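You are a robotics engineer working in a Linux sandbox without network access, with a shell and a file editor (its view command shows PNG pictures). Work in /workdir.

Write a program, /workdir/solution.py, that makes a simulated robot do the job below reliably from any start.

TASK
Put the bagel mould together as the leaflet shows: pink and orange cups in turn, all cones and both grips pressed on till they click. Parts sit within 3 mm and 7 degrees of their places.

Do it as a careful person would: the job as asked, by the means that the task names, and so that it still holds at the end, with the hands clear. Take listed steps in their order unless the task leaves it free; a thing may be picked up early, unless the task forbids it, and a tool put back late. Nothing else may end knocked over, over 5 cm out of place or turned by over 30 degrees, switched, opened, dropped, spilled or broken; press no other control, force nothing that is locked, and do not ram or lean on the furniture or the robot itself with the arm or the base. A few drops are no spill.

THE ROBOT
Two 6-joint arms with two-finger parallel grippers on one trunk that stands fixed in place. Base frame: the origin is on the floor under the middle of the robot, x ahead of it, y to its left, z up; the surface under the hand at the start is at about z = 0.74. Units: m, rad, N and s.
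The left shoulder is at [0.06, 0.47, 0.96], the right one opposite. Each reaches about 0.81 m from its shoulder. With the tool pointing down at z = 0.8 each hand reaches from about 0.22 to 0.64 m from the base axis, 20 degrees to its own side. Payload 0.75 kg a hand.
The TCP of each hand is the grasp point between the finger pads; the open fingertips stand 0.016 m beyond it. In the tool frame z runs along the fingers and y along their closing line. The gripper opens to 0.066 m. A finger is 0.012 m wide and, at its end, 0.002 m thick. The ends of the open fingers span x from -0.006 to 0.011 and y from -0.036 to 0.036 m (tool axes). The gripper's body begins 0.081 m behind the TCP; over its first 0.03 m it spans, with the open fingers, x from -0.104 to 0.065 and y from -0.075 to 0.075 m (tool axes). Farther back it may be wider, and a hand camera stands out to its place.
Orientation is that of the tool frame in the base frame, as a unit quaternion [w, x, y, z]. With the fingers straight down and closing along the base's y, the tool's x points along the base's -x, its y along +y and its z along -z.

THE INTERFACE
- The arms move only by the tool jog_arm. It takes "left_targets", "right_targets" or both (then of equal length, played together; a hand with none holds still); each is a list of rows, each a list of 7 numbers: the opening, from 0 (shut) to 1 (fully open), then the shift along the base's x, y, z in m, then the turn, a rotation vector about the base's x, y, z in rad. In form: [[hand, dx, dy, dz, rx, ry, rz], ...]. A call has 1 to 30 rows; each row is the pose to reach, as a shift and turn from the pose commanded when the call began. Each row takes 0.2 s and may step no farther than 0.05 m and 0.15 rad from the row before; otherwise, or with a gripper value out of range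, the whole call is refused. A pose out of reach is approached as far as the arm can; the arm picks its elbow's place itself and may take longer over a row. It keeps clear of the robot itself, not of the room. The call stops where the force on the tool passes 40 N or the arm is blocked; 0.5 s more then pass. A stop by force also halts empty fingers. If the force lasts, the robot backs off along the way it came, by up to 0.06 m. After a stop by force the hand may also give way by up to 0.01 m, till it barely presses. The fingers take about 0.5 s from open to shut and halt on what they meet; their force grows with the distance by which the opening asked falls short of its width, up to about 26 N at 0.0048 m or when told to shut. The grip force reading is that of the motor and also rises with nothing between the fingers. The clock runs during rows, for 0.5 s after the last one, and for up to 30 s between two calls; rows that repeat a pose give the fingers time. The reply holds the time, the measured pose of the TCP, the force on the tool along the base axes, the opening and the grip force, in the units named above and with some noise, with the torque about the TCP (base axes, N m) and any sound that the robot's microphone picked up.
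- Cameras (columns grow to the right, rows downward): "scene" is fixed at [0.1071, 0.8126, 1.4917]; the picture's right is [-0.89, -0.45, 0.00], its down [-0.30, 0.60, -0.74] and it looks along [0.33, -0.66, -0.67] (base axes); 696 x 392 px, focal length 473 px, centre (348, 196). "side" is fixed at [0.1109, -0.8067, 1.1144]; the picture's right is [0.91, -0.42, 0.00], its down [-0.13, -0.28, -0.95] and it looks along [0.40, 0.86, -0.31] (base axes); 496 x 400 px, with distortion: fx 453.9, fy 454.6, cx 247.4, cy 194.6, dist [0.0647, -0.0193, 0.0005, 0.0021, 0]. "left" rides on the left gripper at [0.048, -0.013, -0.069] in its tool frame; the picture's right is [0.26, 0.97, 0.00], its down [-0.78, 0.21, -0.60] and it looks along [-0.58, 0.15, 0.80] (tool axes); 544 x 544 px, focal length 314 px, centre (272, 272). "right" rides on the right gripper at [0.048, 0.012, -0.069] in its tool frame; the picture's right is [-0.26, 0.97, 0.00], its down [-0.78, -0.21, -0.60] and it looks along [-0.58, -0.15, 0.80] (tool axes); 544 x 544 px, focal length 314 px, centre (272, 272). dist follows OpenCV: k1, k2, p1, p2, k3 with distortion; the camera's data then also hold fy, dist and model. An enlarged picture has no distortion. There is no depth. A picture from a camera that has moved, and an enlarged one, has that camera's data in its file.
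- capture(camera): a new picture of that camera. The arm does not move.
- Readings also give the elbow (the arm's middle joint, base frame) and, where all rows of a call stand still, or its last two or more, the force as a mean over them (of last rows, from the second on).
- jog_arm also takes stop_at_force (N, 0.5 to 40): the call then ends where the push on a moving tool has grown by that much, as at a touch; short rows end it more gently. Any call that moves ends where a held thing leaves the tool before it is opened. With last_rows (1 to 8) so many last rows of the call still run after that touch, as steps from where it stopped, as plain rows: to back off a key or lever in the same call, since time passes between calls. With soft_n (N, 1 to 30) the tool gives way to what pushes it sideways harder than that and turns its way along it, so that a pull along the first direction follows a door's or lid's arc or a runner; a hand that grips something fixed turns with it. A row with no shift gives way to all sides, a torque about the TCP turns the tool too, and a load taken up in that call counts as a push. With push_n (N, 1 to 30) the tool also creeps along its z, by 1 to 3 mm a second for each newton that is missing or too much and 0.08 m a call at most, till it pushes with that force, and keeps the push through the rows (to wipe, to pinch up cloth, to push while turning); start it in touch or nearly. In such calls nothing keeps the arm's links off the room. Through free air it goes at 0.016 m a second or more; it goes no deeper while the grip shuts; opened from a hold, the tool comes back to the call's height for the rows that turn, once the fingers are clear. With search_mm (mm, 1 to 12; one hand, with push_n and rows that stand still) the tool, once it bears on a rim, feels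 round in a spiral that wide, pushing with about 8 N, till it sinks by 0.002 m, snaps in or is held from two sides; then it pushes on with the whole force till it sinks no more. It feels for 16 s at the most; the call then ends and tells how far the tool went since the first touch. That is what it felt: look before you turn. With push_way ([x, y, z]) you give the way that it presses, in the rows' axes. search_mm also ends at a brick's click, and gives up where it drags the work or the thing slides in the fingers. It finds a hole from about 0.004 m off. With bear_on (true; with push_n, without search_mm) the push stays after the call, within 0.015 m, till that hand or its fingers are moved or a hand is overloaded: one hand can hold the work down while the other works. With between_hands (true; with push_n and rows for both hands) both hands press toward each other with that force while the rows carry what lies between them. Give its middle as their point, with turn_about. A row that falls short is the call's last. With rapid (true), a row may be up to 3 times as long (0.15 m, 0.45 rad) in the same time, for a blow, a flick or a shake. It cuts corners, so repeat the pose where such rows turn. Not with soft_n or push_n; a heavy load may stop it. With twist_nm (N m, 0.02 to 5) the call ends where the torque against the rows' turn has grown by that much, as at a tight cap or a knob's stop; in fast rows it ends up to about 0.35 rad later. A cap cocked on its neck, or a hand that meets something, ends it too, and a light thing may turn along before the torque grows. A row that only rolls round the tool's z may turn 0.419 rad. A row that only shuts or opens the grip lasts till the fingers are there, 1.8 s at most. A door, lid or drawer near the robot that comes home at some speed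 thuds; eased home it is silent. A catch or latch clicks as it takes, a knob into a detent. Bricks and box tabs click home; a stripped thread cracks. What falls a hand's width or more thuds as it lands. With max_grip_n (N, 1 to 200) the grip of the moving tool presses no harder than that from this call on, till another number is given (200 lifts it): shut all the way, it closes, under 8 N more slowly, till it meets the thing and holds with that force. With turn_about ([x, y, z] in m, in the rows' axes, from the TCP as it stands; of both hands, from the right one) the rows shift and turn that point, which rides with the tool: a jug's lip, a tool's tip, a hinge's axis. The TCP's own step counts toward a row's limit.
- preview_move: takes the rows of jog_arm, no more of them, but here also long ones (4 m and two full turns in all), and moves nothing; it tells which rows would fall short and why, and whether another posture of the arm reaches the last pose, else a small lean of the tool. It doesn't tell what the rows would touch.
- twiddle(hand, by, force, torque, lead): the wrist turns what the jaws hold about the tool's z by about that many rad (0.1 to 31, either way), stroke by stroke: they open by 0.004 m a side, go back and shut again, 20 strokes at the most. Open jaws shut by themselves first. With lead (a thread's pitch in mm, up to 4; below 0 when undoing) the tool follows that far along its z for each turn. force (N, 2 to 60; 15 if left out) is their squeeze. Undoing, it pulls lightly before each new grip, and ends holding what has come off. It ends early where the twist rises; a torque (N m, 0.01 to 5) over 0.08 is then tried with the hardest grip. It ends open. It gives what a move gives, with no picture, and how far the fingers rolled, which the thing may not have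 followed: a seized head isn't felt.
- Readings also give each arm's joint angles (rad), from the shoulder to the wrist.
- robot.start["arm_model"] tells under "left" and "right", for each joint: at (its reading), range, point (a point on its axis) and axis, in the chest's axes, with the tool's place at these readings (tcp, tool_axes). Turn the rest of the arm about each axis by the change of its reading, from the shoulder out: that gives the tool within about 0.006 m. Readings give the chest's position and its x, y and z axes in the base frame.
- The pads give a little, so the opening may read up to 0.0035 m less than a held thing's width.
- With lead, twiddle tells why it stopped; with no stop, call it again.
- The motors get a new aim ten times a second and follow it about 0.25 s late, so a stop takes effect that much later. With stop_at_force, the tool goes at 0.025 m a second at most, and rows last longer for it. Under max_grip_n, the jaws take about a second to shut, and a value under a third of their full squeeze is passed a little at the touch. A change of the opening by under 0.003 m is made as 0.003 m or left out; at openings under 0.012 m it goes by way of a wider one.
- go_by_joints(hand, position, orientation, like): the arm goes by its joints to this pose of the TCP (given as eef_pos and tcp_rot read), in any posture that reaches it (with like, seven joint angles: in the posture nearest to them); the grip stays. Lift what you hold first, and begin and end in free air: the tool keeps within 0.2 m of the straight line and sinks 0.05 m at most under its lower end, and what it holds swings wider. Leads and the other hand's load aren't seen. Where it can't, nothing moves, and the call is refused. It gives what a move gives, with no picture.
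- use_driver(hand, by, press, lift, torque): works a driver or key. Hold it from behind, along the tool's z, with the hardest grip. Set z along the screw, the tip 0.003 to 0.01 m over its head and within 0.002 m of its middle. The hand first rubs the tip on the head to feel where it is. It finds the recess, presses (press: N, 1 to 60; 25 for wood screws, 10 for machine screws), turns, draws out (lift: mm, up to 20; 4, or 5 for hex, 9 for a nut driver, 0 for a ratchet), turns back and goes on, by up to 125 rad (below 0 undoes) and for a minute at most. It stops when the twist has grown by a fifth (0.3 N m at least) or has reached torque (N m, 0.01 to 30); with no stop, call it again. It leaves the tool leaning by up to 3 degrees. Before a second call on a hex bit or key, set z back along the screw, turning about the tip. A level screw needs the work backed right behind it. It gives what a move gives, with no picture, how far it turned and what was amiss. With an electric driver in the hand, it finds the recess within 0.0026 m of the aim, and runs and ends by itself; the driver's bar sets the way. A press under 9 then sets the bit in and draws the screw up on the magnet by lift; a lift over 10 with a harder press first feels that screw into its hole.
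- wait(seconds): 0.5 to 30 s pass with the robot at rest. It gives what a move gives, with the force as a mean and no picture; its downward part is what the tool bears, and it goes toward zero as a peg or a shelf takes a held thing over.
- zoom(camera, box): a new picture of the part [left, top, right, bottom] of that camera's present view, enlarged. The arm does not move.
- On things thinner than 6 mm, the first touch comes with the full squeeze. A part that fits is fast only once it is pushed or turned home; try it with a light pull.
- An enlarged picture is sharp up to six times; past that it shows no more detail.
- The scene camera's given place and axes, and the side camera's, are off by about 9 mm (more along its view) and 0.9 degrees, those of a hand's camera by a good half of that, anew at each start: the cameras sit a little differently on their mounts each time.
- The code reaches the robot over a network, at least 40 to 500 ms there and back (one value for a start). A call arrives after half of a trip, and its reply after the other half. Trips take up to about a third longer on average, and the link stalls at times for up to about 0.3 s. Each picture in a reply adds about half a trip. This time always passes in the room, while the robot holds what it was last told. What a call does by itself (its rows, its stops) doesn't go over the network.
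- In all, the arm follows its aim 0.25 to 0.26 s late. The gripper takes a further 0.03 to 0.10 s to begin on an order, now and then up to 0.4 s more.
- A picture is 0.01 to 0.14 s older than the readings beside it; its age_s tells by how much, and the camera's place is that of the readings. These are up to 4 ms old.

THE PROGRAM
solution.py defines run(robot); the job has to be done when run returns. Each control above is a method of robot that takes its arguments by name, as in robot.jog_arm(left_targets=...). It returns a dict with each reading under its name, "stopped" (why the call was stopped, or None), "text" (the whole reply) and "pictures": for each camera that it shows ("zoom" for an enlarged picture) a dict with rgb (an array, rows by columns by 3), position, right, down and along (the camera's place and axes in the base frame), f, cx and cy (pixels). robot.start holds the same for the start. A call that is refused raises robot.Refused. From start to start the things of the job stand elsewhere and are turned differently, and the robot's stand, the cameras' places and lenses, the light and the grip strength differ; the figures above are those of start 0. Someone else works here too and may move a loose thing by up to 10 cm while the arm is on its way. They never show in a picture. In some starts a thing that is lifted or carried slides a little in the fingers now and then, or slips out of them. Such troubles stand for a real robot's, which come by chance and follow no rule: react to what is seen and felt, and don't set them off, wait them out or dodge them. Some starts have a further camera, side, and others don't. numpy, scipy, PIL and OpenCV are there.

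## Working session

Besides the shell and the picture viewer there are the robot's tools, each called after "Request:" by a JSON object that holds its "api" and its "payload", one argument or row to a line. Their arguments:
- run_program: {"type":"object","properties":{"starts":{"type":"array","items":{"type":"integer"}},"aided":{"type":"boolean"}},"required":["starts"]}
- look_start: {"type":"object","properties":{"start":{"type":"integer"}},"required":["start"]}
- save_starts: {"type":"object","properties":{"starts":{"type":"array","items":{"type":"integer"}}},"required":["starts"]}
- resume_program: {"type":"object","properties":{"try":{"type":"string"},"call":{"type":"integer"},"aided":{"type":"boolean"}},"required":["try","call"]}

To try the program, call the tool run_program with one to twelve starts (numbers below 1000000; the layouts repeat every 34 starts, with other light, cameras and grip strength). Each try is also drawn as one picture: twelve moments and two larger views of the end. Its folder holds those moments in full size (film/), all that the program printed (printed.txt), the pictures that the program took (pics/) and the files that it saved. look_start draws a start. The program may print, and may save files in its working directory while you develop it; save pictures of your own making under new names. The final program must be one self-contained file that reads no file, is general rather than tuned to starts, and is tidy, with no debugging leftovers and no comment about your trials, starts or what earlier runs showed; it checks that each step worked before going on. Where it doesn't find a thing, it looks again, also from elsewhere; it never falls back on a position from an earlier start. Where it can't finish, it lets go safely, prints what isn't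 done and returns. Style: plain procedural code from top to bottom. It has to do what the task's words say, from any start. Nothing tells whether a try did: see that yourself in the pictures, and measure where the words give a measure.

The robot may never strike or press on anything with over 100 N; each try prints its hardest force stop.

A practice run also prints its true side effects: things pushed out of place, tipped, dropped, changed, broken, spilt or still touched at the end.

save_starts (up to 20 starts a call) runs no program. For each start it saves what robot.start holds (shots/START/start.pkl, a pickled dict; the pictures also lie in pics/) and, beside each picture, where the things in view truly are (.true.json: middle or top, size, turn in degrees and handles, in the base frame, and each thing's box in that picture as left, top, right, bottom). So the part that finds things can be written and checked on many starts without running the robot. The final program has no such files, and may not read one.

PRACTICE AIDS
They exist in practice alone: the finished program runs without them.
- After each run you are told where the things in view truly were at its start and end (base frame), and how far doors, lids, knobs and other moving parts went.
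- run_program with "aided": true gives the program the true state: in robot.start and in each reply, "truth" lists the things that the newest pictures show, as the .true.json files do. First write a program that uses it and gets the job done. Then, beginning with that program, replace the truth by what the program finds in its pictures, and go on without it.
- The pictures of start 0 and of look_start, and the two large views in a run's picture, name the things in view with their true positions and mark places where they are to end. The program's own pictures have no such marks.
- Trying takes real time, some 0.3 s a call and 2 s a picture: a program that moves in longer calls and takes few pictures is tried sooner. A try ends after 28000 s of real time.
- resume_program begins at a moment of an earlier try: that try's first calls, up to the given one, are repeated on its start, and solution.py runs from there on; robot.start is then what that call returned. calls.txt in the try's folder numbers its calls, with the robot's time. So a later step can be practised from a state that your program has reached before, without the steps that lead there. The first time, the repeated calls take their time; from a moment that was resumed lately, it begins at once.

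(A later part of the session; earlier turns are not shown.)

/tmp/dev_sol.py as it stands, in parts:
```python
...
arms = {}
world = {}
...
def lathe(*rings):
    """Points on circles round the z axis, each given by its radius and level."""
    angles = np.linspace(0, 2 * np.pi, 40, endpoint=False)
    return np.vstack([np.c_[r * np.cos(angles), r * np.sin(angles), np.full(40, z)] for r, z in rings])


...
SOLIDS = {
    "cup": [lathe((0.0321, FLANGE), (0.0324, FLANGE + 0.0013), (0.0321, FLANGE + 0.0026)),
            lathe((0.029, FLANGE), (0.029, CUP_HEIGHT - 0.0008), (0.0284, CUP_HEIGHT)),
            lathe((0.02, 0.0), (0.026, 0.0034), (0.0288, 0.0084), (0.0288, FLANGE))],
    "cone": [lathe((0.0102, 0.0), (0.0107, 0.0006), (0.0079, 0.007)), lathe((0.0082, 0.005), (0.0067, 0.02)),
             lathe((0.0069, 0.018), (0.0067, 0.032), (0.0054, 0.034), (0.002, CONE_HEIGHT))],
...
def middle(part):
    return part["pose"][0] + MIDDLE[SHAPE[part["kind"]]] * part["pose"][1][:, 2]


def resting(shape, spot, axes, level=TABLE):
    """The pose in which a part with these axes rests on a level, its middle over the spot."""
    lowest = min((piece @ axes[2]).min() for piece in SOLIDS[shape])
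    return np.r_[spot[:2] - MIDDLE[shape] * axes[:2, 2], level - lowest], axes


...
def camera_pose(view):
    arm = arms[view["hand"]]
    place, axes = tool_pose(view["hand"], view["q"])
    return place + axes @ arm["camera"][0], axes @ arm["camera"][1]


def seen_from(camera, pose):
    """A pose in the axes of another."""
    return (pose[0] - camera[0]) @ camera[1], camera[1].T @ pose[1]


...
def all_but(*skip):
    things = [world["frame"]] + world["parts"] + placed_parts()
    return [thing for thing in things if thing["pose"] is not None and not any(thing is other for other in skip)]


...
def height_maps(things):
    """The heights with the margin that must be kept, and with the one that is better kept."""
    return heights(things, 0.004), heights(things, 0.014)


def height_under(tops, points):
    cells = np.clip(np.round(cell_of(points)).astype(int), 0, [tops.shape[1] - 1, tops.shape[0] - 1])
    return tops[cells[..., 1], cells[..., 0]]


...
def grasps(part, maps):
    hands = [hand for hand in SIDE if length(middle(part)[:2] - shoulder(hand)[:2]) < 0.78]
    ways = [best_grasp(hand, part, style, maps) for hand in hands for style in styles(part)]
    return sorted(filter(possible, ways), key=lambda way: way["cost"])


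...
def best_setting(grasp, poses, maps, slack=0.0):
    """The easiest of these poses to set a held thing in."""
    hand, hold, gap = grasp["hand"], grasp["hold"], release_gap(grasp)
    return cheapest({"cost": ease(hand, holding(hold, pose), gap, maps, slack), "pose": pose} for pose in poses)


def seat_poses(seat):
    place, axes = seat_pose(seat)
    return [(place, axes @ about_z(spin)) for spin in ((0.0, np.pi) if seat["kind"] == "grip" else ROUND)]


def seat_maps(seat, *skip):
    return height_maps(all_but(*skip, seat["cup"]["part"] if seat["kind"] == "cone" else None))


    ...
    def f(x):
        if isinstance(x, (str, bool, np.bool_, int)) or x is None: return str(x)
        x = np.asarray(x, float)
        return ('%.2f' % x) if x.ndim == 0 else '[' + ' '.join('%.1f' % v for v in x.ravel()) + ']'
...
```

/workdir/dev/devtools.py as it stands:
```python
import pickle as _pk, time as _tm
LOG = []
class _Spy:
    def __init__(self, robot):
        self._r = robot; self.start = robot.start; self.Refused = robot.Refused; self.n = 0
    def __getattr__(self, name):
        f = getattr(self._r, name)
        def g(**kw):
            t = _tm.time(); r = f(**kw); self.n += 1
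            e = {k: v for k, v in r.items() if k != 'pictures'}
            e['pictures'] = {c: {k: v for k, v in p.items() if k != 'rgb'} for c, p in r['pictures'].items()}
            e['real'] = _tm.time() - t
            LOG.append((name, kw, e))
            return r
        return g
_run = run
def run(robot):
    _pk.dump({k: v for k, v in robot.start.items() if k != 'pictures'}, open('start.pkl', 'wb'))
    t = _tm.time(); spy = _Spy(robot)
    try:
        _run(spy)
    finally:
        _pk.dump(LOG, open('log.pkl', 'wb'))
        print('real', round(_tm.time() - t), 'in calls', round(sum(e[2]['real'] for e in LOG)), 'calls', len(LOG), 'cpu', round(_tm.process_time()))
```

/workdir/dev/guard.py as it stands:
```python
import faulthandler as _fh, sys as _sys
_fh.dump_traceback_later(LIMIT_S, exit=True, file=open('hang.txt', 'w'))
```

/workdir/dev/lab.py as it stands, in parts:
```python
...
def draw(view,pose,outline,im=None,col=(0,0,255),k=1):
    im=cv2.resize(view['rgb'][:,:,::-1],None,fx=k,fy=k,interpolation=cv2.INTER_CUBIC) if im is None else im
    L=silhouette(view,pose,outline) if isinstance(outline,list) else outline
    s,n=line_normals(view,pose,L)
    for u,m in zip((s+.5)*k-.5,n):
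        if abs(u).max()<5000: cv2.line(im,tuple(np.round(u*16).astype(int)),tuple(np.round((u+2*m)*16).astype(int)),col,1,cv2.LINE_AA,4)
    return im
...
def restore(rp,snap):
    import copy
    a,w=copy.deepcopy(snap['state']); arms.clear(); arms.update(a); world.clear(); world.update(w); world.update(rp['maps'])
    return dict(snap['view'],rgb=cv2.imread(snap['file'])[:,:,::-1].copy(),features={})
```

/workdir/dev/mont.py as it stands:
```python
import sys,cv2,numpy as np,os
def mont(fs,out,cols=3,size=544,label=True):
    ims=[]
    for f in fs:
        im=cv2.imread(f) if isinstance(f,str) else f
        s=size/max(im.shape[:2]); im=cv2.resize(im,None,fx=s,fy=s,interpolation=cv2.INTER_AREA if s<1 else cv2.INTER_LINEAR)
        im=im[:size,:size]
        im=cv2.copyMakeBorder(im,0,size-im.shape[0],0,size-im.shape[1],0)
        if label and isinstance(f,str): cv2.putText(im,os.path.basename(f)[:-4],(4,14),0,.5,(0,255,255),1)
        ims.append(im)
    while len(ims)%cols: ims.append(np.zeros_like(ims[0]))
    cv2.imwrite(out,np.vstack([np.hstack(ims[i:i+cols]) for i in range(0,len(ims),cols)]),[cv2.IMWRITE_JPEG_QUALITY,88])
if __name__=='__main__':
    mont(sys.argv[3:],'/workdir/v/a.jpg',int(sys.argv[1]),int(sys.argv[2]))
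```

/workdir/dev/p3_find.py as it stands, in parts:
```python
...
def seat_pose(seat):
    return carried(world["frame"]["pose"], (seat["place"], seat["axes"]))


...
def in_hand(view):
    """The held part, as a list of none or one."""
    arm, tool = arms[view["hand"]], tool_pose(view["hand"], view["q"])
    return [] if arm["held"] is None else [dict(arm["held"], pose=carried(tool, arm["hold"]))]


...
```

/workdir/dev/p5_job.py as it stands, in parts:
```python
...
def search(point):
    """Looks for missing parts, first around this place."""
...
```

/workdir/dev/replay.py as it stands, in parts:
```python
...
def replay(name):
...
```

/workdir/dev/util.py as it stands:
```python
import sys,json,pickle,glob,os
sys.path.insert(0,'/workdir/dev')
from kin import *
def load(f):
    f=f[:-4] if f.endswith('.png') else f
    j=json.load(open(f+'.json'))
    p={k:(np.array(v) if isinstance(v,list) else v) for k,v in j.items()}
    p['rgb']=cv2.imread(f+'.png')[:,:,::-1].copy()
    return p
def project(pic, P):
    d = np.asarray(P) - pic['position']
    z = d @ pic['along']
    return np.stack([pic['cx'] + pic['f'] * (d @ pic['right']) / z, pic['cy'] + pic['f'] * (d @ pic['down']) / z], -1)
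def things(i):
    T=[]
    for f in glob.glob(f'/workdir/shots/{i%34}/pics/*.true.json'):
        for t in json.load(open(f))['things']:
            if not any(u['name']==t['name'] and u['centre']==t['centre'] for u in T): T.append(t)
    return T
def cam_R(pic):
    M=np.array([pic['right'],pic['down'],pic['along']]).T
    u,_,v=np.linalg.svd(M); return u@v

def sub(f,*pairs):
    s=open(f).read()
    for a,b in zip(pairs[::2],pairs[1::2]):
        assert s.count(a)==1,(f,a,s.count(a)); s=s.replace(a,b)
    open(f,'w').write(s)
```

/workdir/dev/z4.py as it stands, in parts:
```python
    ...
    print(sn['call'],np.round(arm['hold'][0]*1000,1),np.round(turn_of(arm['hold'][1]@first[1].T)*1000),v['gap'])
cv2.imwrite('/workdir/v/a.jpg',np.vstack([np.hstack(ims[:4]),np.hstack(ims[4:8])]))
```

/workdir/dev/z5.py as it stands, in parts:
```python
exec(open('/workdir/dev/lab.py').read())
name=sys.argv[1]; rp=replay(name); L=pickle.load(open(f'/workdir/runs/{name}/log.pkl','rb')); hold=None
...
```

```bash
cd /workdir/dev; cat > z6.py <<'E'
exec(open('/workdir/dev/lab.py').read())
rp=replay('021_start133'); sn=[s for s in rp['snaps'] if 545<s['call']<556][-1]; v=restore(rp,sn); print(sn['call'],sn['by'])
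arm=arms['right']; p=arm['held']; arm['held']=None
seat=[s for s in world['seats'] if s['part'] is None and s['kind']=='cone'][0]; print('seat',seat_pose(seat)[0])
p['pose']=resting('cone',np.array([.6,-.28]),p['pose'][1]); world['parts'].append(p)
for q in world['parts']: print(q['kind'],np.round(middle(q)*1000),round(q['merit'],2))
st=dict(p,pose=resting('cone',np.array([.5,-.3]),np.eye(3))); maps=height_maps(all_but(p)); sm=seat_maps(seat)
for g in grasps(st,maps): print(g['hand'],g['style']['name'],round(g['cost'],2),best_setting(g,seat_poses(seat),sm)['cost'])
print('room max near',height_under(world['room'],seat_pose(seat)[0]+lathe((.1,0))).max(), height_under(sm[0],seat_pose(seat)[0]+lathe((.003,0),(.015,0),(.03,0))[::10]))
E
python3 z6.py
```

```text
550 ['hover', 'put_down']
seat [ 0.45201324 -0.13720542  0.74532533]
grip [ 512. -440.  747.] 0.73
grip [ 382. -339.  747.] 0.7
pink [ 452. -136.  758.] 0.43
cone [ 600. -280.  749.] 0.86
right (0.0135, 0.0, 0.0) 0.06 inf
right (0.0135, 0.45, 0.0) 0.09 inf
right (0.0135, 0.62, 0.0) 0.21 inf
right (0.0135, -0.3, 0.0) 0.27 inf
right (0.0135, -0.55, 0.0) 0.59 inf
right (0.0135, 0.25, 0.0) 0.72 inf
room max near 0.74 [0.7705161 0.7705161 0.7705161 0.7705161 0.7705161 0.7705161 0.7705161 0.7705161 0.7705161 0.7705161 0.7705161 0.7705161]
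```

```bash
cd /workdir/dev; cat > z7.py <<'E'
exec(open('/workdir/dev/lab.py').read())
name=sys.argv[1]; calls=[int(c) for c in sys.argv[2:]]; rp=replay(name); ims=[]
for sn in rp['snaps']:
    if sn['call'] in calls:
        im=cv2.resize(cv2.imread(sn['file']),(400,400),interpolation=cv2.INTER_AREA); cv2.putText(im,'%d %s'%(sn['call'],sn['by'][1]),(5,18),0,.6,(0,255,255),2); ims.append(im)
while len(ims)%4: ims.append(ims[0]*0)
cv2.imwrite('/workdir/v/a.jpg',np.vstack([np.hstack(ims[i:i+4]) for i in range(0,len(ims),4)]))
E
python3 z7.py 021_start129 131 140 160 162 224 272 280 315; for s in 125 131 133; do echo == $s; n=$(grep -m1 LOST ../runs/021_start$s/notes.txt | cut -d/ -f1); awk -F/ -v n=$n '$1>=n-18 && $1<=n' ../runs/021_start$s/notes.txt | grep -v settle | cut -c1-130;  python3 - $s $n <<'E'
import pickle,sys
L=pickle.load(open('/workdir/runs/021_start%s/log.pkl'%sys.argv[1],'rb')); n=int(sys.argv[2])
for i in range(n-8,n):
    c,kw,r=L[i]; h='left' if 'left_targets' in kw else 'right'; print('  ',i+1,c,len(kw.get(h+'_targets',[])),r.get(h+'_eef_pos'),r.get(h+'_finger_gap'),(r.get('stopped') or '')[:70],r.get('heard'))
E
done
```

```text
== 125
347/540s press [4.8 1.5 19.8] True
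352/546s frame [0.5 0.5 -0.5 1.4 -0.0 -0.6] 0.75 123.27
352/546s sits cone 1.28 1.32
352/546s PLAN cone right [406.9 -56.6] (0.0135, 0.25, 0.0) 3.37 lay [420.0 -180.0]
354/562s seen [0.6 -1.7 -0.1] 0.82
358/568s down [0.3 0.1 0.0 2.4 -0.6 -3.9] [0.3 1.2 0.9]
360/569s gap 13.10
362/571s hold [-1.4 0.1 1.6 -0.3 2.8 0.9] 0.89 0.37
364/575s hold [-0.1 -0.0 0.1 -0.9 -0.6 2.3] 0.88 0.37
365/577s put True False [-1.4 -1.7 -11.1 -1.7 9.5 -3.2] [-1.1 -1.0 2.8]
365/577s LOST 0.00 [424.4 -180.4 770.1]
365/577s SEARCH [424.4 -180.4 740.0]
   358 jog_arm 3 [0.4078, -0.0446, 0.76] 0.0355  None
   359 jog_arm 1 [0.4077, -0.0449, 0.7597] 0.0131  None
   360 jog_arm 1 [0.4076, -0.045, 0.7595] 0.0131  None
   361 jog_arm 6 [0.4071, -0.0467, 0.8028] 0.0131  None
   362 capture 0 None None  None
   363 jog_arm 13 [0.4255, -0.1691, 0.8062] 0.0131  None
   364 capture 0 None None  None
   365 jog_arm 4 [0.4264, -0.1684, 0.7723] 0.0 stopped in row 4 (right hand): the held thing left the tool; the comma None
== 131
75/184s INSPECT
77/186s PLAN pink left [287.3 205.3] (0.058, 0.62, 0.0) 0.30 mount [585.1 63.9]
79/192s seen [-0.1 0.6 -0.0] 0.88
83/199s down [0.2 -0.3 2.5 -1.4 -1.5 -1.6] [-2.8 2.8 2.4]
85/202s gap 53.60
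89/211s slid? [-8.6 0.6 0.8 0.1 0.3 -0.4] 0.20 1.13
89/211s hold [-4.5 0.1 -2.3 -0.2 -3.4 -0.3] 0.16 0.67
91/215s LOST 0.00 [537.1 310.3 810.9]
91/215s SEARCH [537.1 310.3 740.0]
   84 jog_arm 1 [0.2956, 0.206, 0.7732] 0.0572  None
   85 jog_arm 1 [0.2957, 0.2059, 0.7733] 0.0536  None
   86 jog_arm 6 [0.2961, 0.2052, 0.8216] 0.0528  None
   87 jog_arm 14 [0.451, 0.1168, 0.8378] 0.0528  None
   88 jog_arm 13 [0.5752, 0.0825, 0.8655] 0.0265 stopped in row 9 (left hand): the held thing left the tool; the comman None
   89 capture 0 None None  None
   90 jog_arm 11 [0.5356, 0.3122, 0.8138] 0.0  None
   91 capture 0 None None  None
== 133
190/345s on [0.8 1.4 -0.3 7.0 -4.8 -5.0] [-6.7 -5.3 2.6] False
195/350s frame [-0.3 0.2 -1.1 2.0 2.2 -1.2] 0.85 168.02
195/350s no jam [-0.3 -0.6 0.9 14.6 0.1 -0.5] 0.99
195/350s sits cup [-0.3 -0.6 0.9 9.9 0.4 -0.2] 0.99 1.00
195/350s PLAN orange left [357.4 338.5] (0.058, 0.45, 0.0) 0.20 mount [461.4 -30.0]
199/360s seen [-0.3 0.3 -0.2] 0.89
201/363s down [0.7 0.6 1.3 0.2 -7.6 -0.7] [-2.6 -0.4 0.8]
203/365s gap 53.80
206/371s slid? [-2.1 -2.0 15.3 -0.2 0.4 0.5] 0.21 2.14
206/371s hold [-2.1 -2.0 15.3 -0.2 0.4 0.5] 0.21 0.86
208/374s LOST 0.00 [476.9 209.3 807.1]
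208/374s SEARCH [476.9 209.3 740.0]
   201 jog_arm 3 [0.3648, 0.3418, 0.7736] 0.0658  None
   202 jog_arm 1 [0.3671, 0.3424, 0.773] 0.0575  None
   203 jog_arm 1 [0.3672, 0.3423, 0.7729] 0.0538  None
   204 jog_arm 6 [0.368, 0.3416, 0.8181] 0.052  None
   205 jog_arm 13 [0.457, -0.0206, 0.8188] 0.0348 stopped in row 13 (left hand): the held thing left the tool; the comma None
   206 capture 0 None None  None
   207 jog_arm 11 [0.4798, 0.209, 0.8097] 0.0  None
   208 capture 0 None None  None
```

View /workdir/v/a.jpg

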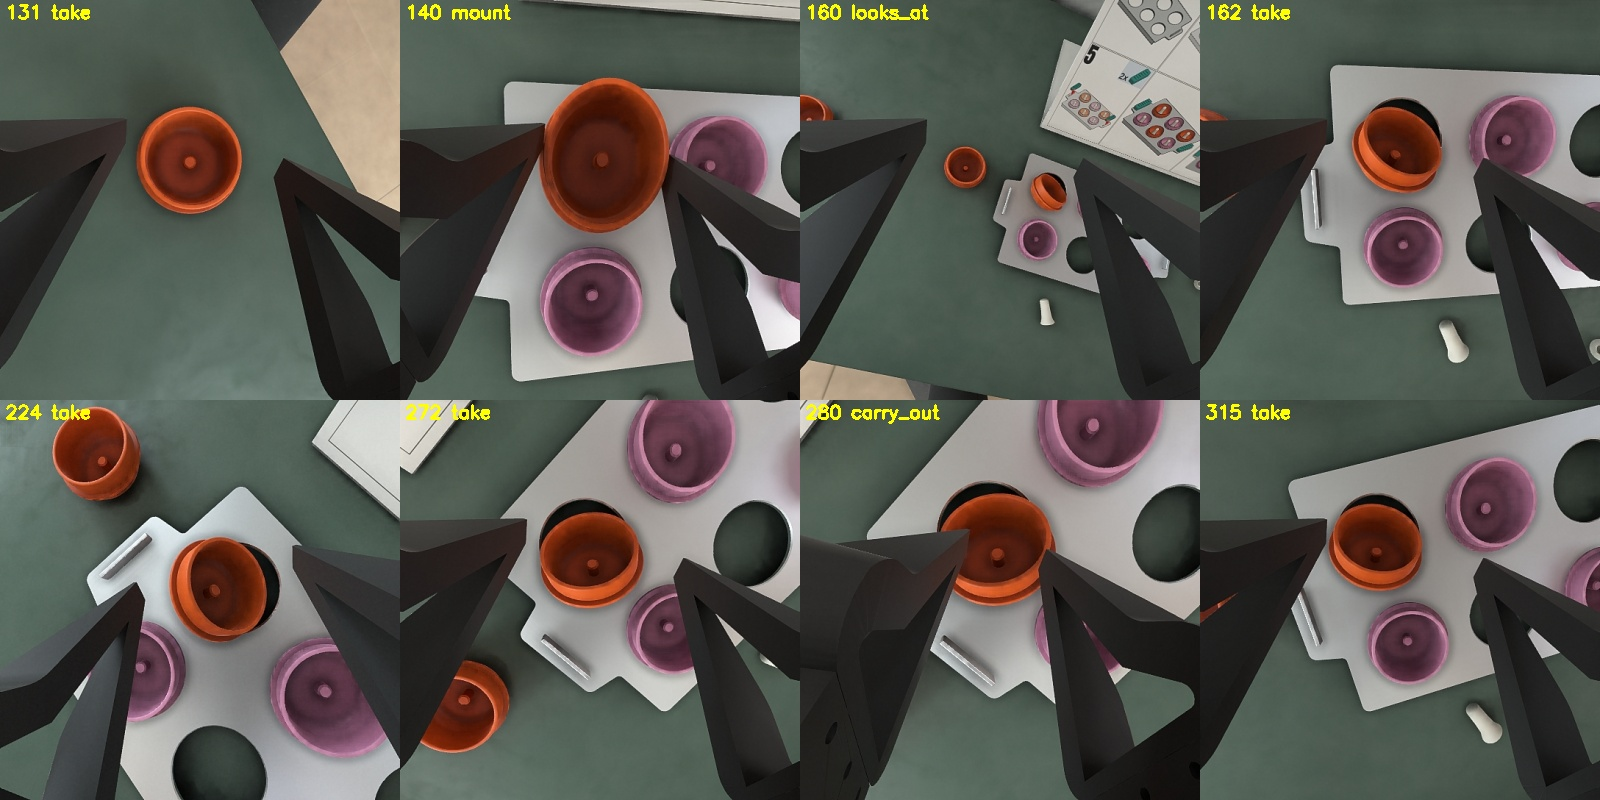

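```bash
cd /workdir/dev; cat > z8.py <<'E'
exec(open('/workdir/dev/lab.py').read())
ims=[]
for name,call in (('021_start129',140),('021_start129',55),('021_start129',56),('021_start129',57),('021_start129',414),('021_start129',415),('021_start129',416),('021_start131',89),('021_start133',206),('021_start133',227),('021_start133',234)):
    rp=replay(name)
    for sn in rp['snaps']:
        if sn['call']!=call: continue
        v=restore(rp,sn); im=None
        if in_hand(v): im=draw(v,seen_from(camera_pose(v),in_hand(v)[0]['pose']),SOLIDS['cup'],col=(0,255,0))
        im=(v['rgb'][:,:,::-1] if im is None else im)[40:440,70:470].copy(); cv2.putText(im,'%s %d %.1f'%(name[-3:],call,v['gap']*1000),(5,18),0,.6,(0,255,255),2); ims.append(im)
while len(ims)%4: ims.append(ims[0]*0)
cv2.imwrite('/workdir/v/a.jpg',np.vstack([np.hstack(ims[i:i+4]) for i in range(0,len(ims),4)]))
E
python3 z8.py; grep -E " hold " ../runs/021_start129/notes.txt | head -12
```

```text
55/130s hold [1.4 0.2 0.8 -1.8 -8.7 -1.2] 0.88 0.80
57/132s hold [0.1 0.0 -0.0 -2.1 -9.2 -0.6] 0.89 0.79
81/168s hold [-2.0 -0.1 0.6 4.1 -6.5 -9.6] 0.80 0.81
83/169s hold [0.1 0.0 0.1 3.7 -5.1 -9.2] 0.82 0.80
101/193s hold [-0.9 -0.1 -0.0 -2.1 12.3 -4.8] 0.72 0.80
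103/197s hold [0.0 -0.1 -0.2 -0.9 10.1 -6.5] 0.71 0.79
118/223s hold [1.1 0.1 0.9 -0.6 11.3 -0.5] 0.76 0.80
120/225s hold [-0.2 0.0 0.0 -0.4 11.8 -0.4] 0.76 0.80
140/257s hold [-2.0 0.1 2.5 -1.2 -3.2 -0.5] 0.24 0.79
141/257s hold [-2.0 0.2 2.5 -1.2 -3.1 -0.6] 0.24 0.79
280/606s hold [-2.0 -0.3 0.3 1.2 0.5 -0.4] 0.09 0.74
375/842s hold [-2.4 1.3 6.0 -0.4 -1.0 0.2] 0.35 0.84
```

View /workdir/v/a.jpg

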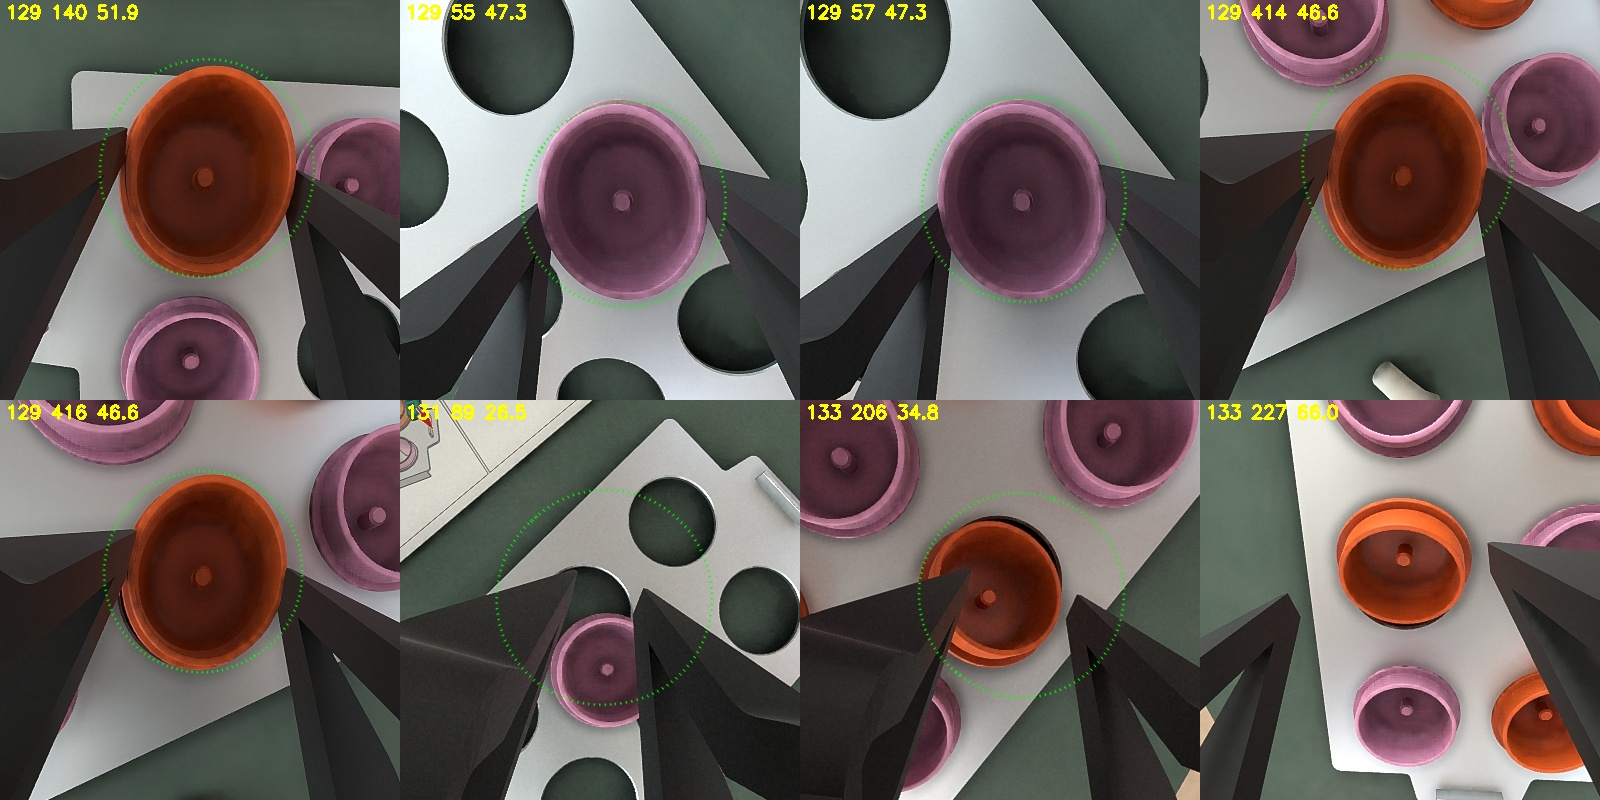

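```bash
cd /workdir/dev; cat > z9.py <<'E'
import glob,re,pickle,sys,numpy as np
for d in sorted(sum((glob.glob('/workdir/runs/%s*'%a) for a in sys.argv[1:]),[])):
    try: N=open(d+'/notes.txt').read().split('\n')
    except FileNotFoundError: continue
    L=pickle.load(open(d+'/log.pkl','rb')); out={'left':[],'right':[]}; kind=None
    for l in N:
        w=l.split()
        if len(w)<2: continue
        if w[1]=='PLAN': kind,h=w[2],w[3]; lean=re.search(r'\([\d.]+, (-?[\d.]+)',l).group(1)
        if w[1]=='DRAG': kind=None
        if w[1]=='down': dz=float(re.findall(r'-?\d+\.\d+',l.split('down')[1])[2])
        if kind in('pink','orange'):
            if w[1]=='gap':
                c=int(w[0].split('/')[0]); out[h].append('%.0f>%.1f(%s %+.0f)'%(float(w[2]),L[c][2][h+'_finger_gap']*1000,lean[1:] if lean[0]=='0' else lean,dz))
            if w[1]=='LOST': out[h][-1]+='LOST'
    print(d.split('/')[-1][:3],d.split('start')[-1],'L',' '.join(out['left']),'| R',' '.join(out['right']))
E
python3 z9.py 016 020 021; grep -l LOST ../runs/01[246]*/notes.txt
```

```text
016 64 L 49>47.7(.72 +0) 49>47.1(.25 +0) 50>47.7(.25 -1) 50>48.3(.62 +0) 52>46.5(.45 +2)LOST 48>47.1(.45 +0) 53>46.5(.62 +4) | R 
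016 67 L 50>48.3(.45 +0) 50>47.9(.25 -1) 49>46.7(.72 -1) 50>46.9(.25 +2) 50>48.6(.25 -0) | R 50>47.1(.25 -1)
016 70 L 50>48.6(.62 +0) 50>48.3(.62 +1) 49>47.9(.25 +0) 49>46.5(.72 +1) 49>46.5(.25 -0) 51>47.9(.25 +0) | R 
016 75 L 49>47.1(.45 +0) 49>47.4(.25 -1) 50>47.4(.45 -1) 49>47.6(.25 +0) 49>46.7(.62 +1) 50>47.8(.25 -3) | R 
016 78 L 47>47.1(.45 +0) 50>48.3(.25 +0) 50>48.1(.62 -2) 49>48.1(.72 +1) | R 54>52.2(.25 +2) 49>47.1(.72 -1) 49>47.5(.25 -0) 51>47.7(.45 +0)
016 81 L 49>46.0(.62 -1) 48>45.5(.72 -0) 49>45.5(.25 -1) 50>47.0(.25 +0) 48>46.0(.25 -1) 50>47.0(.45 +1) | R 50>47.5(.45 -1)
016 84 L 49>48.3(.45 +2) 50>48.1(.45 -2) 51>48.5(.25 -1) 49>48.1(.62 -0) 50>48.3(.25 -1) 51>49.0(.62 -1) | R 
016 87 L 49>46.0(.25 -1) 51>47.5(.45 -0) 50>47.1(.62 -0) 50>46.9(.25 -3) 50>47.1(.62 +1) | R 50>47.3(.62 -0) 50>46.2(.25 +0) 48>45.5(.25 -0)
016 90 L 50>47.5(.62 -2) 49>46.7(.25 +0) 49>46.1(.62 +1) 50>47.6(.45 -1) 52>51.0(.25 +3) 51>47.6(.45 +0) | R 49>47.2(.45 +1)
016 93 L 49>47.9(.25 -2) 49>47.1(.62 +1) 48>46.7(.62 +0) | R 49>47.1(.62 -0) 50>48.3(.62 +1) 52>47.5(.25 +1) 54>52.1(.62 +5) 49>47.9(.45 -1) 49>47.5(.72 +1)
020 112 L 50>46.2(.45 -1) 50>47.4(.25 +1) 48>45.9(.72 -2) 51>48.1(.72 -3) | R 50>47.4(.25 +1) 48>46.2(.72 -0) 51>47.7(.45 -0) 50>47.4(.25 +0) 51>47.7(.25 -2) 51>48.1(.45 -0)
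020 116 L 50>47.5(.62 -0) 50>48.3(.62 +2) 49>47.1(.25 -0) 48>47.1(.72 -1) 50>47.9(.45 -0) 50>47.3(.25 +1) | R 
021 124 L 50>48.1(.62 -1) 49>47.4(.25 -3) 49>47.7(.62 -1) 52>48.4(.45 +2) 49>47.5(.25 -3) 50>48.1(.45 -0) | R 47>46.9(.45 -2)
021 125 L 48>47.0(.62 +0) 50>47.7(.25 -1) 51>47.7(.62 +1) 50>48.0(.45 +1) 48>47.0(.25 -0) 50>47.4(.45 +1) | R 50>48.0(.62 +1)
021 126 L 50>47.3(.72 +0) 49>46.8(.72 +1) 50>47.8(.25 +0) 49>47.3(.45 +0) 51>48.4(.45 +1) | R 50>47.9(.45 -0)
021 127 L 50>47.0(.25 -1) 49>46.8(.62 +1) 50>48.5(.45 +0) | R 50>47.5(.72 +2) 50>46.8(.62 -1) 50>46.6(.25 +1) 47>45.8(.62 -2) 48>46.8(.72 +1)
021 128 L 50>47.6(.62 -2) 50>47.6(.72 -0) 51>48.3(.25 +2) | R 50>47.6(.25 +1) 49>47.6(.62 +1) 49>46.9(.62 +2) 50>48.1(.25 -2)
021 129 L 50>48.1(.25 -3) 52>47.7(.0 +0) 55>51.9(.62 +1)LOST 55>32.1(.45 -1)LOST 53>52.5(.45 +2) 48>46.8(.62 -1) | R 49>47.3(.45 -2) 49>47.5(.25 -2) 50>47.9(.72 -2)
021 130 L 51>47.7(.45 +1) 50>47.7(.62 -1) 50>48.0(.45 -2) 50>47.1(.62 -0) 50>48.0(.25 -1) 51>48.0(.45 +0) | R 
021 131 L 48>47.1(.25 +1) 54>52.8(.62 +2)LOST 49>47.8(.45 -0) 50>48.1(.62 -2) 49>47.8(.62 +2) 49>47.1(.25 -0) 50>48.1(.25 +2) 48>47.1(.25 -2) | R 54>46.8(.62 +0)
021 132 L 49>46.9(.72 +0) 50>48.0(.25 +2) 51>47.8(.25 -0) 49>47.1(.62 +0) 50>47.6(.45 +0) 49>47.7(.62 -1) | R 
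021 133 L 48>47.3(.72 +0) 49>47.3(.25 +1) 47>46.8(.72 +1) 48>47.3(.62 -1) 49>46.8(.62 +0) 54>52.0(.45 +1)LOST | R 49>48.1(.45 -1) 23>65.5(.25 -1) 6>66.0(.45 +3) 51>48.4(-0.3 -2) 49>47.3(.25 -0)
021 134 L 51>48.8(.25 +1) 49>46.8(.25 +0) 51>48.6(.25 +0) 50>46.5(.45 +1) 49>46.5(.25 -0) 50>48.8(.45 +2) | R 
021 135 L 51>48.6(.45 +2) 49>47.2(.25 +2) 50>47.5(.72 +1) 51>47.5(.25 -1) 51>47.2(.25 -2) | R 50>47.5(.25 +2)
../runs/012_start8/notes.txt
../runs/016_start64/notes.txt
../runs/016_start75/notes.txt
../runs/016_start81/notes.txt
```

```bash
cd /workdir/dev; for r in 012_start8 016_start64 016_start75 016_start81; do echo == $r; for n in $(grep LOST ../runs/$r/notes.txt | cut -d/ -f1); do awk -F/ -v n=$n '$1>=n-16 && $1<=n' ../runs/$r/notes.txt | grep -E "PLAN|gap|hold|put|LOST|down" | tail -7 | cut -c1-120;  python3 - $r $n <<'E'
import pickle,sys
L=pickle.load(open('/workdir/runs/%s/log.pkl'%sys.argv[1],'rb')); n=int(sys.argv[2])
for i in range(n-8,n):
    c,kw,r=L[i]; h='left' if 'left_targets' in kw else 'right'
    if r.get('stopped'): print('  ',i+1,c,len(kw.get(h+'_targets',[])),r.get(h+'_eef_pos'),r.get(h+'_finger_gap'),(r.get('stopped') or '')[:70],r.get('heard'))
E
done; done; python3 z7.py 021_start125 354 362 364 367 368 369 370 371 372 373; grep -A12 LOST ../runs/021_start125/notes.txt | cut -c1-140
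```

```text
== 012_start8
80/169s hold [12.6 -1.1 -0.2 -0.6 -0.8 -0.4] 0.53 0.84
81/169s hold [0.0 -0.0 0.1 -2.3 -3.0 -0.8] 0.53 0.84
83/174s hold [-0.1 -0.0 0.2 -2.2 -3.5 -0.8] 0.54 0.83
86/178s put True False [-3.0 0.9 -6.1 7.4 14.4 -3.3] [-6.9 1.4 20.1]
89/182s hold [2.5 0.2 -0.6 -4.8 -1.6 0.3] 0.47 0.85
92/186s put True False [-4.9 -1.1 -6.8 2.3 22.3 -2.5] [1.3 2.2 15.8]
96/191s LOST 0.00 [548.5 439.4 803.2]
   93 jog_arm 6 [0.5402, 0.4203, 0.7813] 0.0265 stopped in row 4 (left hand): the held thing left the tool; the comman None
== 016_start64
148/305s PLAN orange left [301.6 309.0] (0.058, 0.45, 0.0) 0.16 mount [445.3 -32.8]
153/314s down [-0.6 0.3 1.8 -0.4 2.1 -1.9] [1.5 0.4 2.6]
155/317s gap 52.20
158/323s hold [0.8 -0.3 0.7 0.6 0.2 -2.2] 0.00 0.00
160/326s LOST 0.00 [478.6 206.3 812.3]
   157 jog_arm 13 [0.4441, 0.0975, 0.8238] 0.0213 stopped in row 9 (left hand): the held thing left the tool; the comman None
== 016_start75
44/106s PLAN grip right [663.8 -304.7] (0.02, 0.62, 0.44) 4.72 stand [600.0 -320.0]
50/131s down [0.5 0.6 0.0 0.4 -5.0 0.0] [-7.1 -3.6 0.9]
52/133s gap 18.40
54/135s hold [1.1 -0.1 0.5 -14.6 -5.9 15.0] 0.93 0.70
56/145s LOST 0.00 [597.0 -329.8 813.1]
   56 jog_arm 21 [0.5981, -0.3237, 0.8114] 0.0 stopped in row 21 (right hand): the held thing left the tool; the comm None
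== 016_start81
435/705s PLAN cone right [401.2 -309.2] (0.0135, 0.7, 0.0) 1.13 stand [300.0 60.0]
443/720s down [1.6 0.2 0.0 -1.2 -1.0 -3.3] [-3.9 0.1 1.0]
445/722s gap 13.00
447/724s hold [-2.2 0.7 -0.6 -3.9 -63.0 22.3] 0.85 0.63
448/727s LOST 0.00 [421.9 -280.5 818.6]
   448 jog_arm 15 [0.4299, -0.2794, 0.8162] 0.0 stopped in row 5 (right hand): the held thing left the tool; the comma None
365/577s LOST 0.00 [424.4 -180.4 770.1]
365/577s SEARCH [424.4 -180.4 740.0]
367/582s PLAN cone right [403.1 -199.2] (0.0135, 0.7, 0.0) 1.16 stand [300.0 80.0]
369/587s seen [0.5 -0.0 0.3] 0.79
370/589s settle [1.4 0.8 0.0 7.4 -3.0 1.0]
371/590s settle [0.7 -0.1 0.4 -1.3 2.2 -2.4]
372/591s down [-0.6 -0.6 0.8 1.2 -0.2 4.1] [-5.3 -3.3 2.4]
374/593s gap 13.10
376/595s hold [-0.7 0.2 -0.5 -0.7 -6.0 1.1] 0.81 0.69
379/602s slid? [-0.4 -0.0 1.3 1.3 -2.4 -8.1] 0.60 1.01
379/602s hold [-0.4 -0.1 1.2 1.2 -0.4 -1.6] 0.60 0.70
381/605s put True True [-0.5 0.3 2.1 1.0 -2.7 -2.5] [-3.7 -5.6 2.9]
384/608s PLAN cone left [300.0 80.0] (0.0135, 0.25, 0.0) 0.11 mount [515.9 126.0]
```

View /workdir/v/a.jpg

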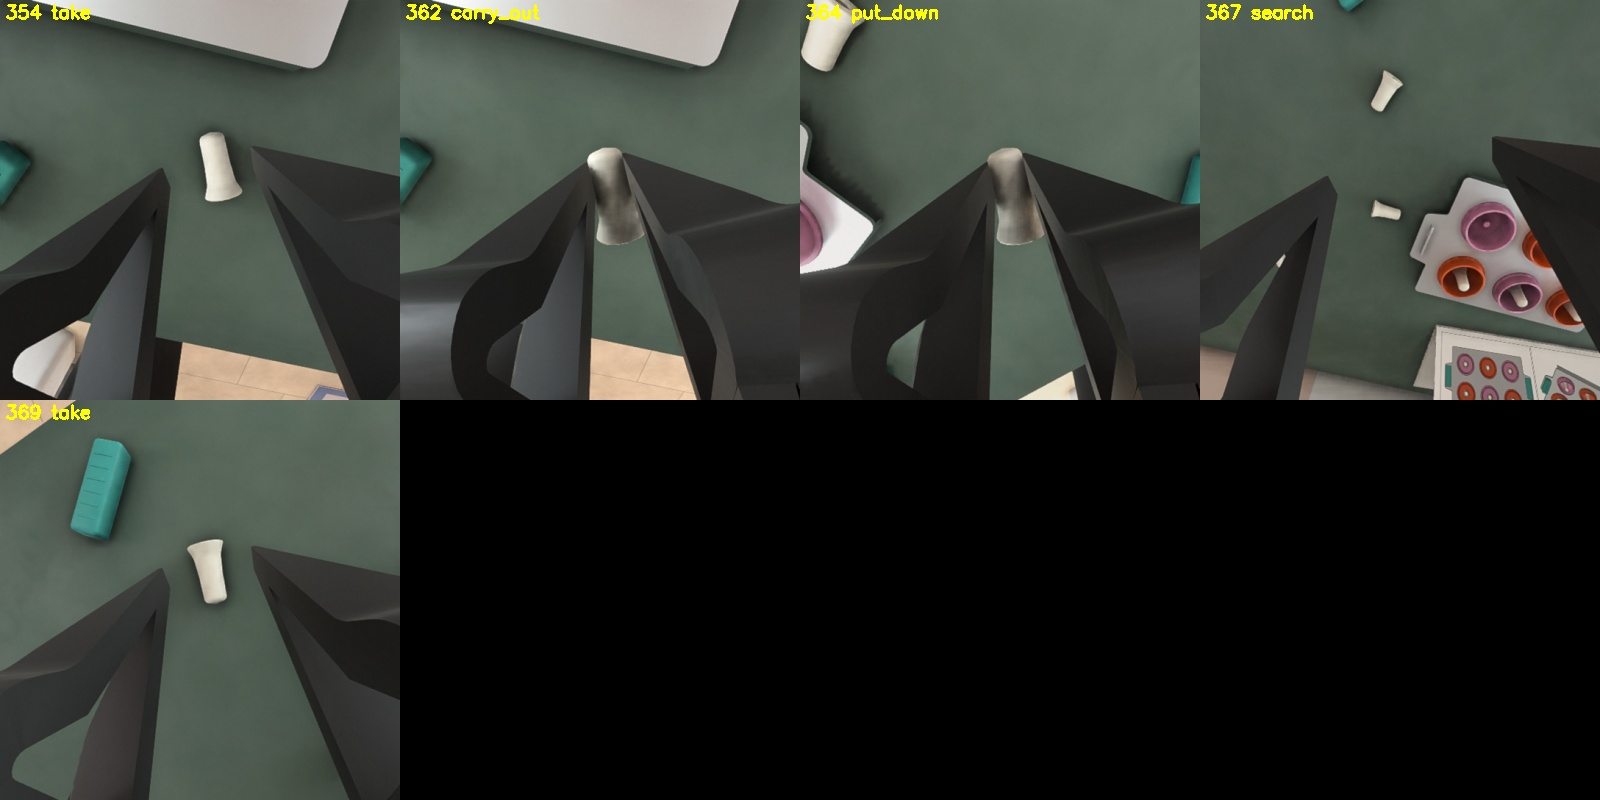

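```bash
cd /workdir/dev; python3 - <<'E'
import glob,pickle,collections
C=collections.Counter()
for d in sorted(sum((glob.glob('/workdir/runs/%s*'%a) for a in ('012','014','016','019','020','021')),[])):
    L=pickle.load(open(d+'/log.pkl','rb'))
    for i,(c,kw,r) in enumerate(L):
        if r.get('stopped'):
            s=r['stopped']; C[s.split(':')[-1][:60]]+=1
            if 'left the tool' in s:
                h='left' if 'left_targets' in kw else 'right'; print(d.split('/')[-1],i+1,[x[2].get(h+'_finger_gap') for x in L[i-1:i+4]], kw[h+'_targets'][0][0])
print(C)
E
cat drop.py dropcfg.py build.sh; ls ../runs | grep 015
```

```text
012_start8 93 [0.0445, 0.0265, 0.0, 0.0, None] 0.0
016_start64 157 [0.0465, 0.0213, None, 0.0, None] 0.0
016_start75 56 [0.0184, 0.0, 0.066, 0.066, None] 0.0
016_start81 448 [None, 0.0, 0.066, None, 0.036] 0.0
021_start125 365 [None, 0.0, 0.0656, None, 0.0358] 0.0
021_start129 142 [None, 0.0237, 0.0, None, 0.0657] 0.0
021_start129 279 [0.0546, 0.0321, None, 0.0, None] 0.0
021_start131 88 [0.0528, 0.0265, None, 0.0, None] 0.0
021_start133 205 [0.052, 0.0348, None, 0.0, None] 0.0
021_start134 91 [0.066, 0.0522, 0.0493, 0.0468, 0.0466] 0.0
Counter({' the held thing left the tool; the commanded pose is now the': 10})
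import random as _rnd
_hover, _mount, _count, _state = hover, mount, {}, {}
def mount(hand, seat):
    shape = SHAPE[seat["kind"]]; _count[shape] = _count.get(shape, 0) + 1
    _state["drop"] = _count[shape] in DROPS.get(shape, ())
    _mount(hand, seat); _state["drop"] = False
def hover(hand, pose):
    if _state.get("drop"):
        _state["drop"] = False
        r = _rnd.Random(int(pose[0][0] * 1e6)); d, a = r.choice(OFFS), r.uniform(0, 6.28)
        for dd in (d, 0):
            if _hover(hand, (pose[0] + dd * about_z(a)[:, 0], pose[1])) is not None: break
        note("FORCED DROP", arms[hand]["held"]["kind"], dd * 1000)
        set_gap(hand, min(arms[hand]["gap"] + 0.02, FULL_GAP)); set_gap(hand, 0.0)
    return _hover(hand, pose)
DROPS={"cup":(2,5),"grip":(1,),"cone":(6,)}; OFFS=(0,0,0.015,0.03,0.05)
#!/bin/bash
# build.sh LIMIT files...
cd /workdir/dev; L=$1; shift
cat "$@" > ../solution.py; { echo "LIMIT_S=$L"; cat guard.py devtools.py; } >> ../solution.py
015_start12
015_start16
015_start18
015_start26
015_start5
015_start6
```

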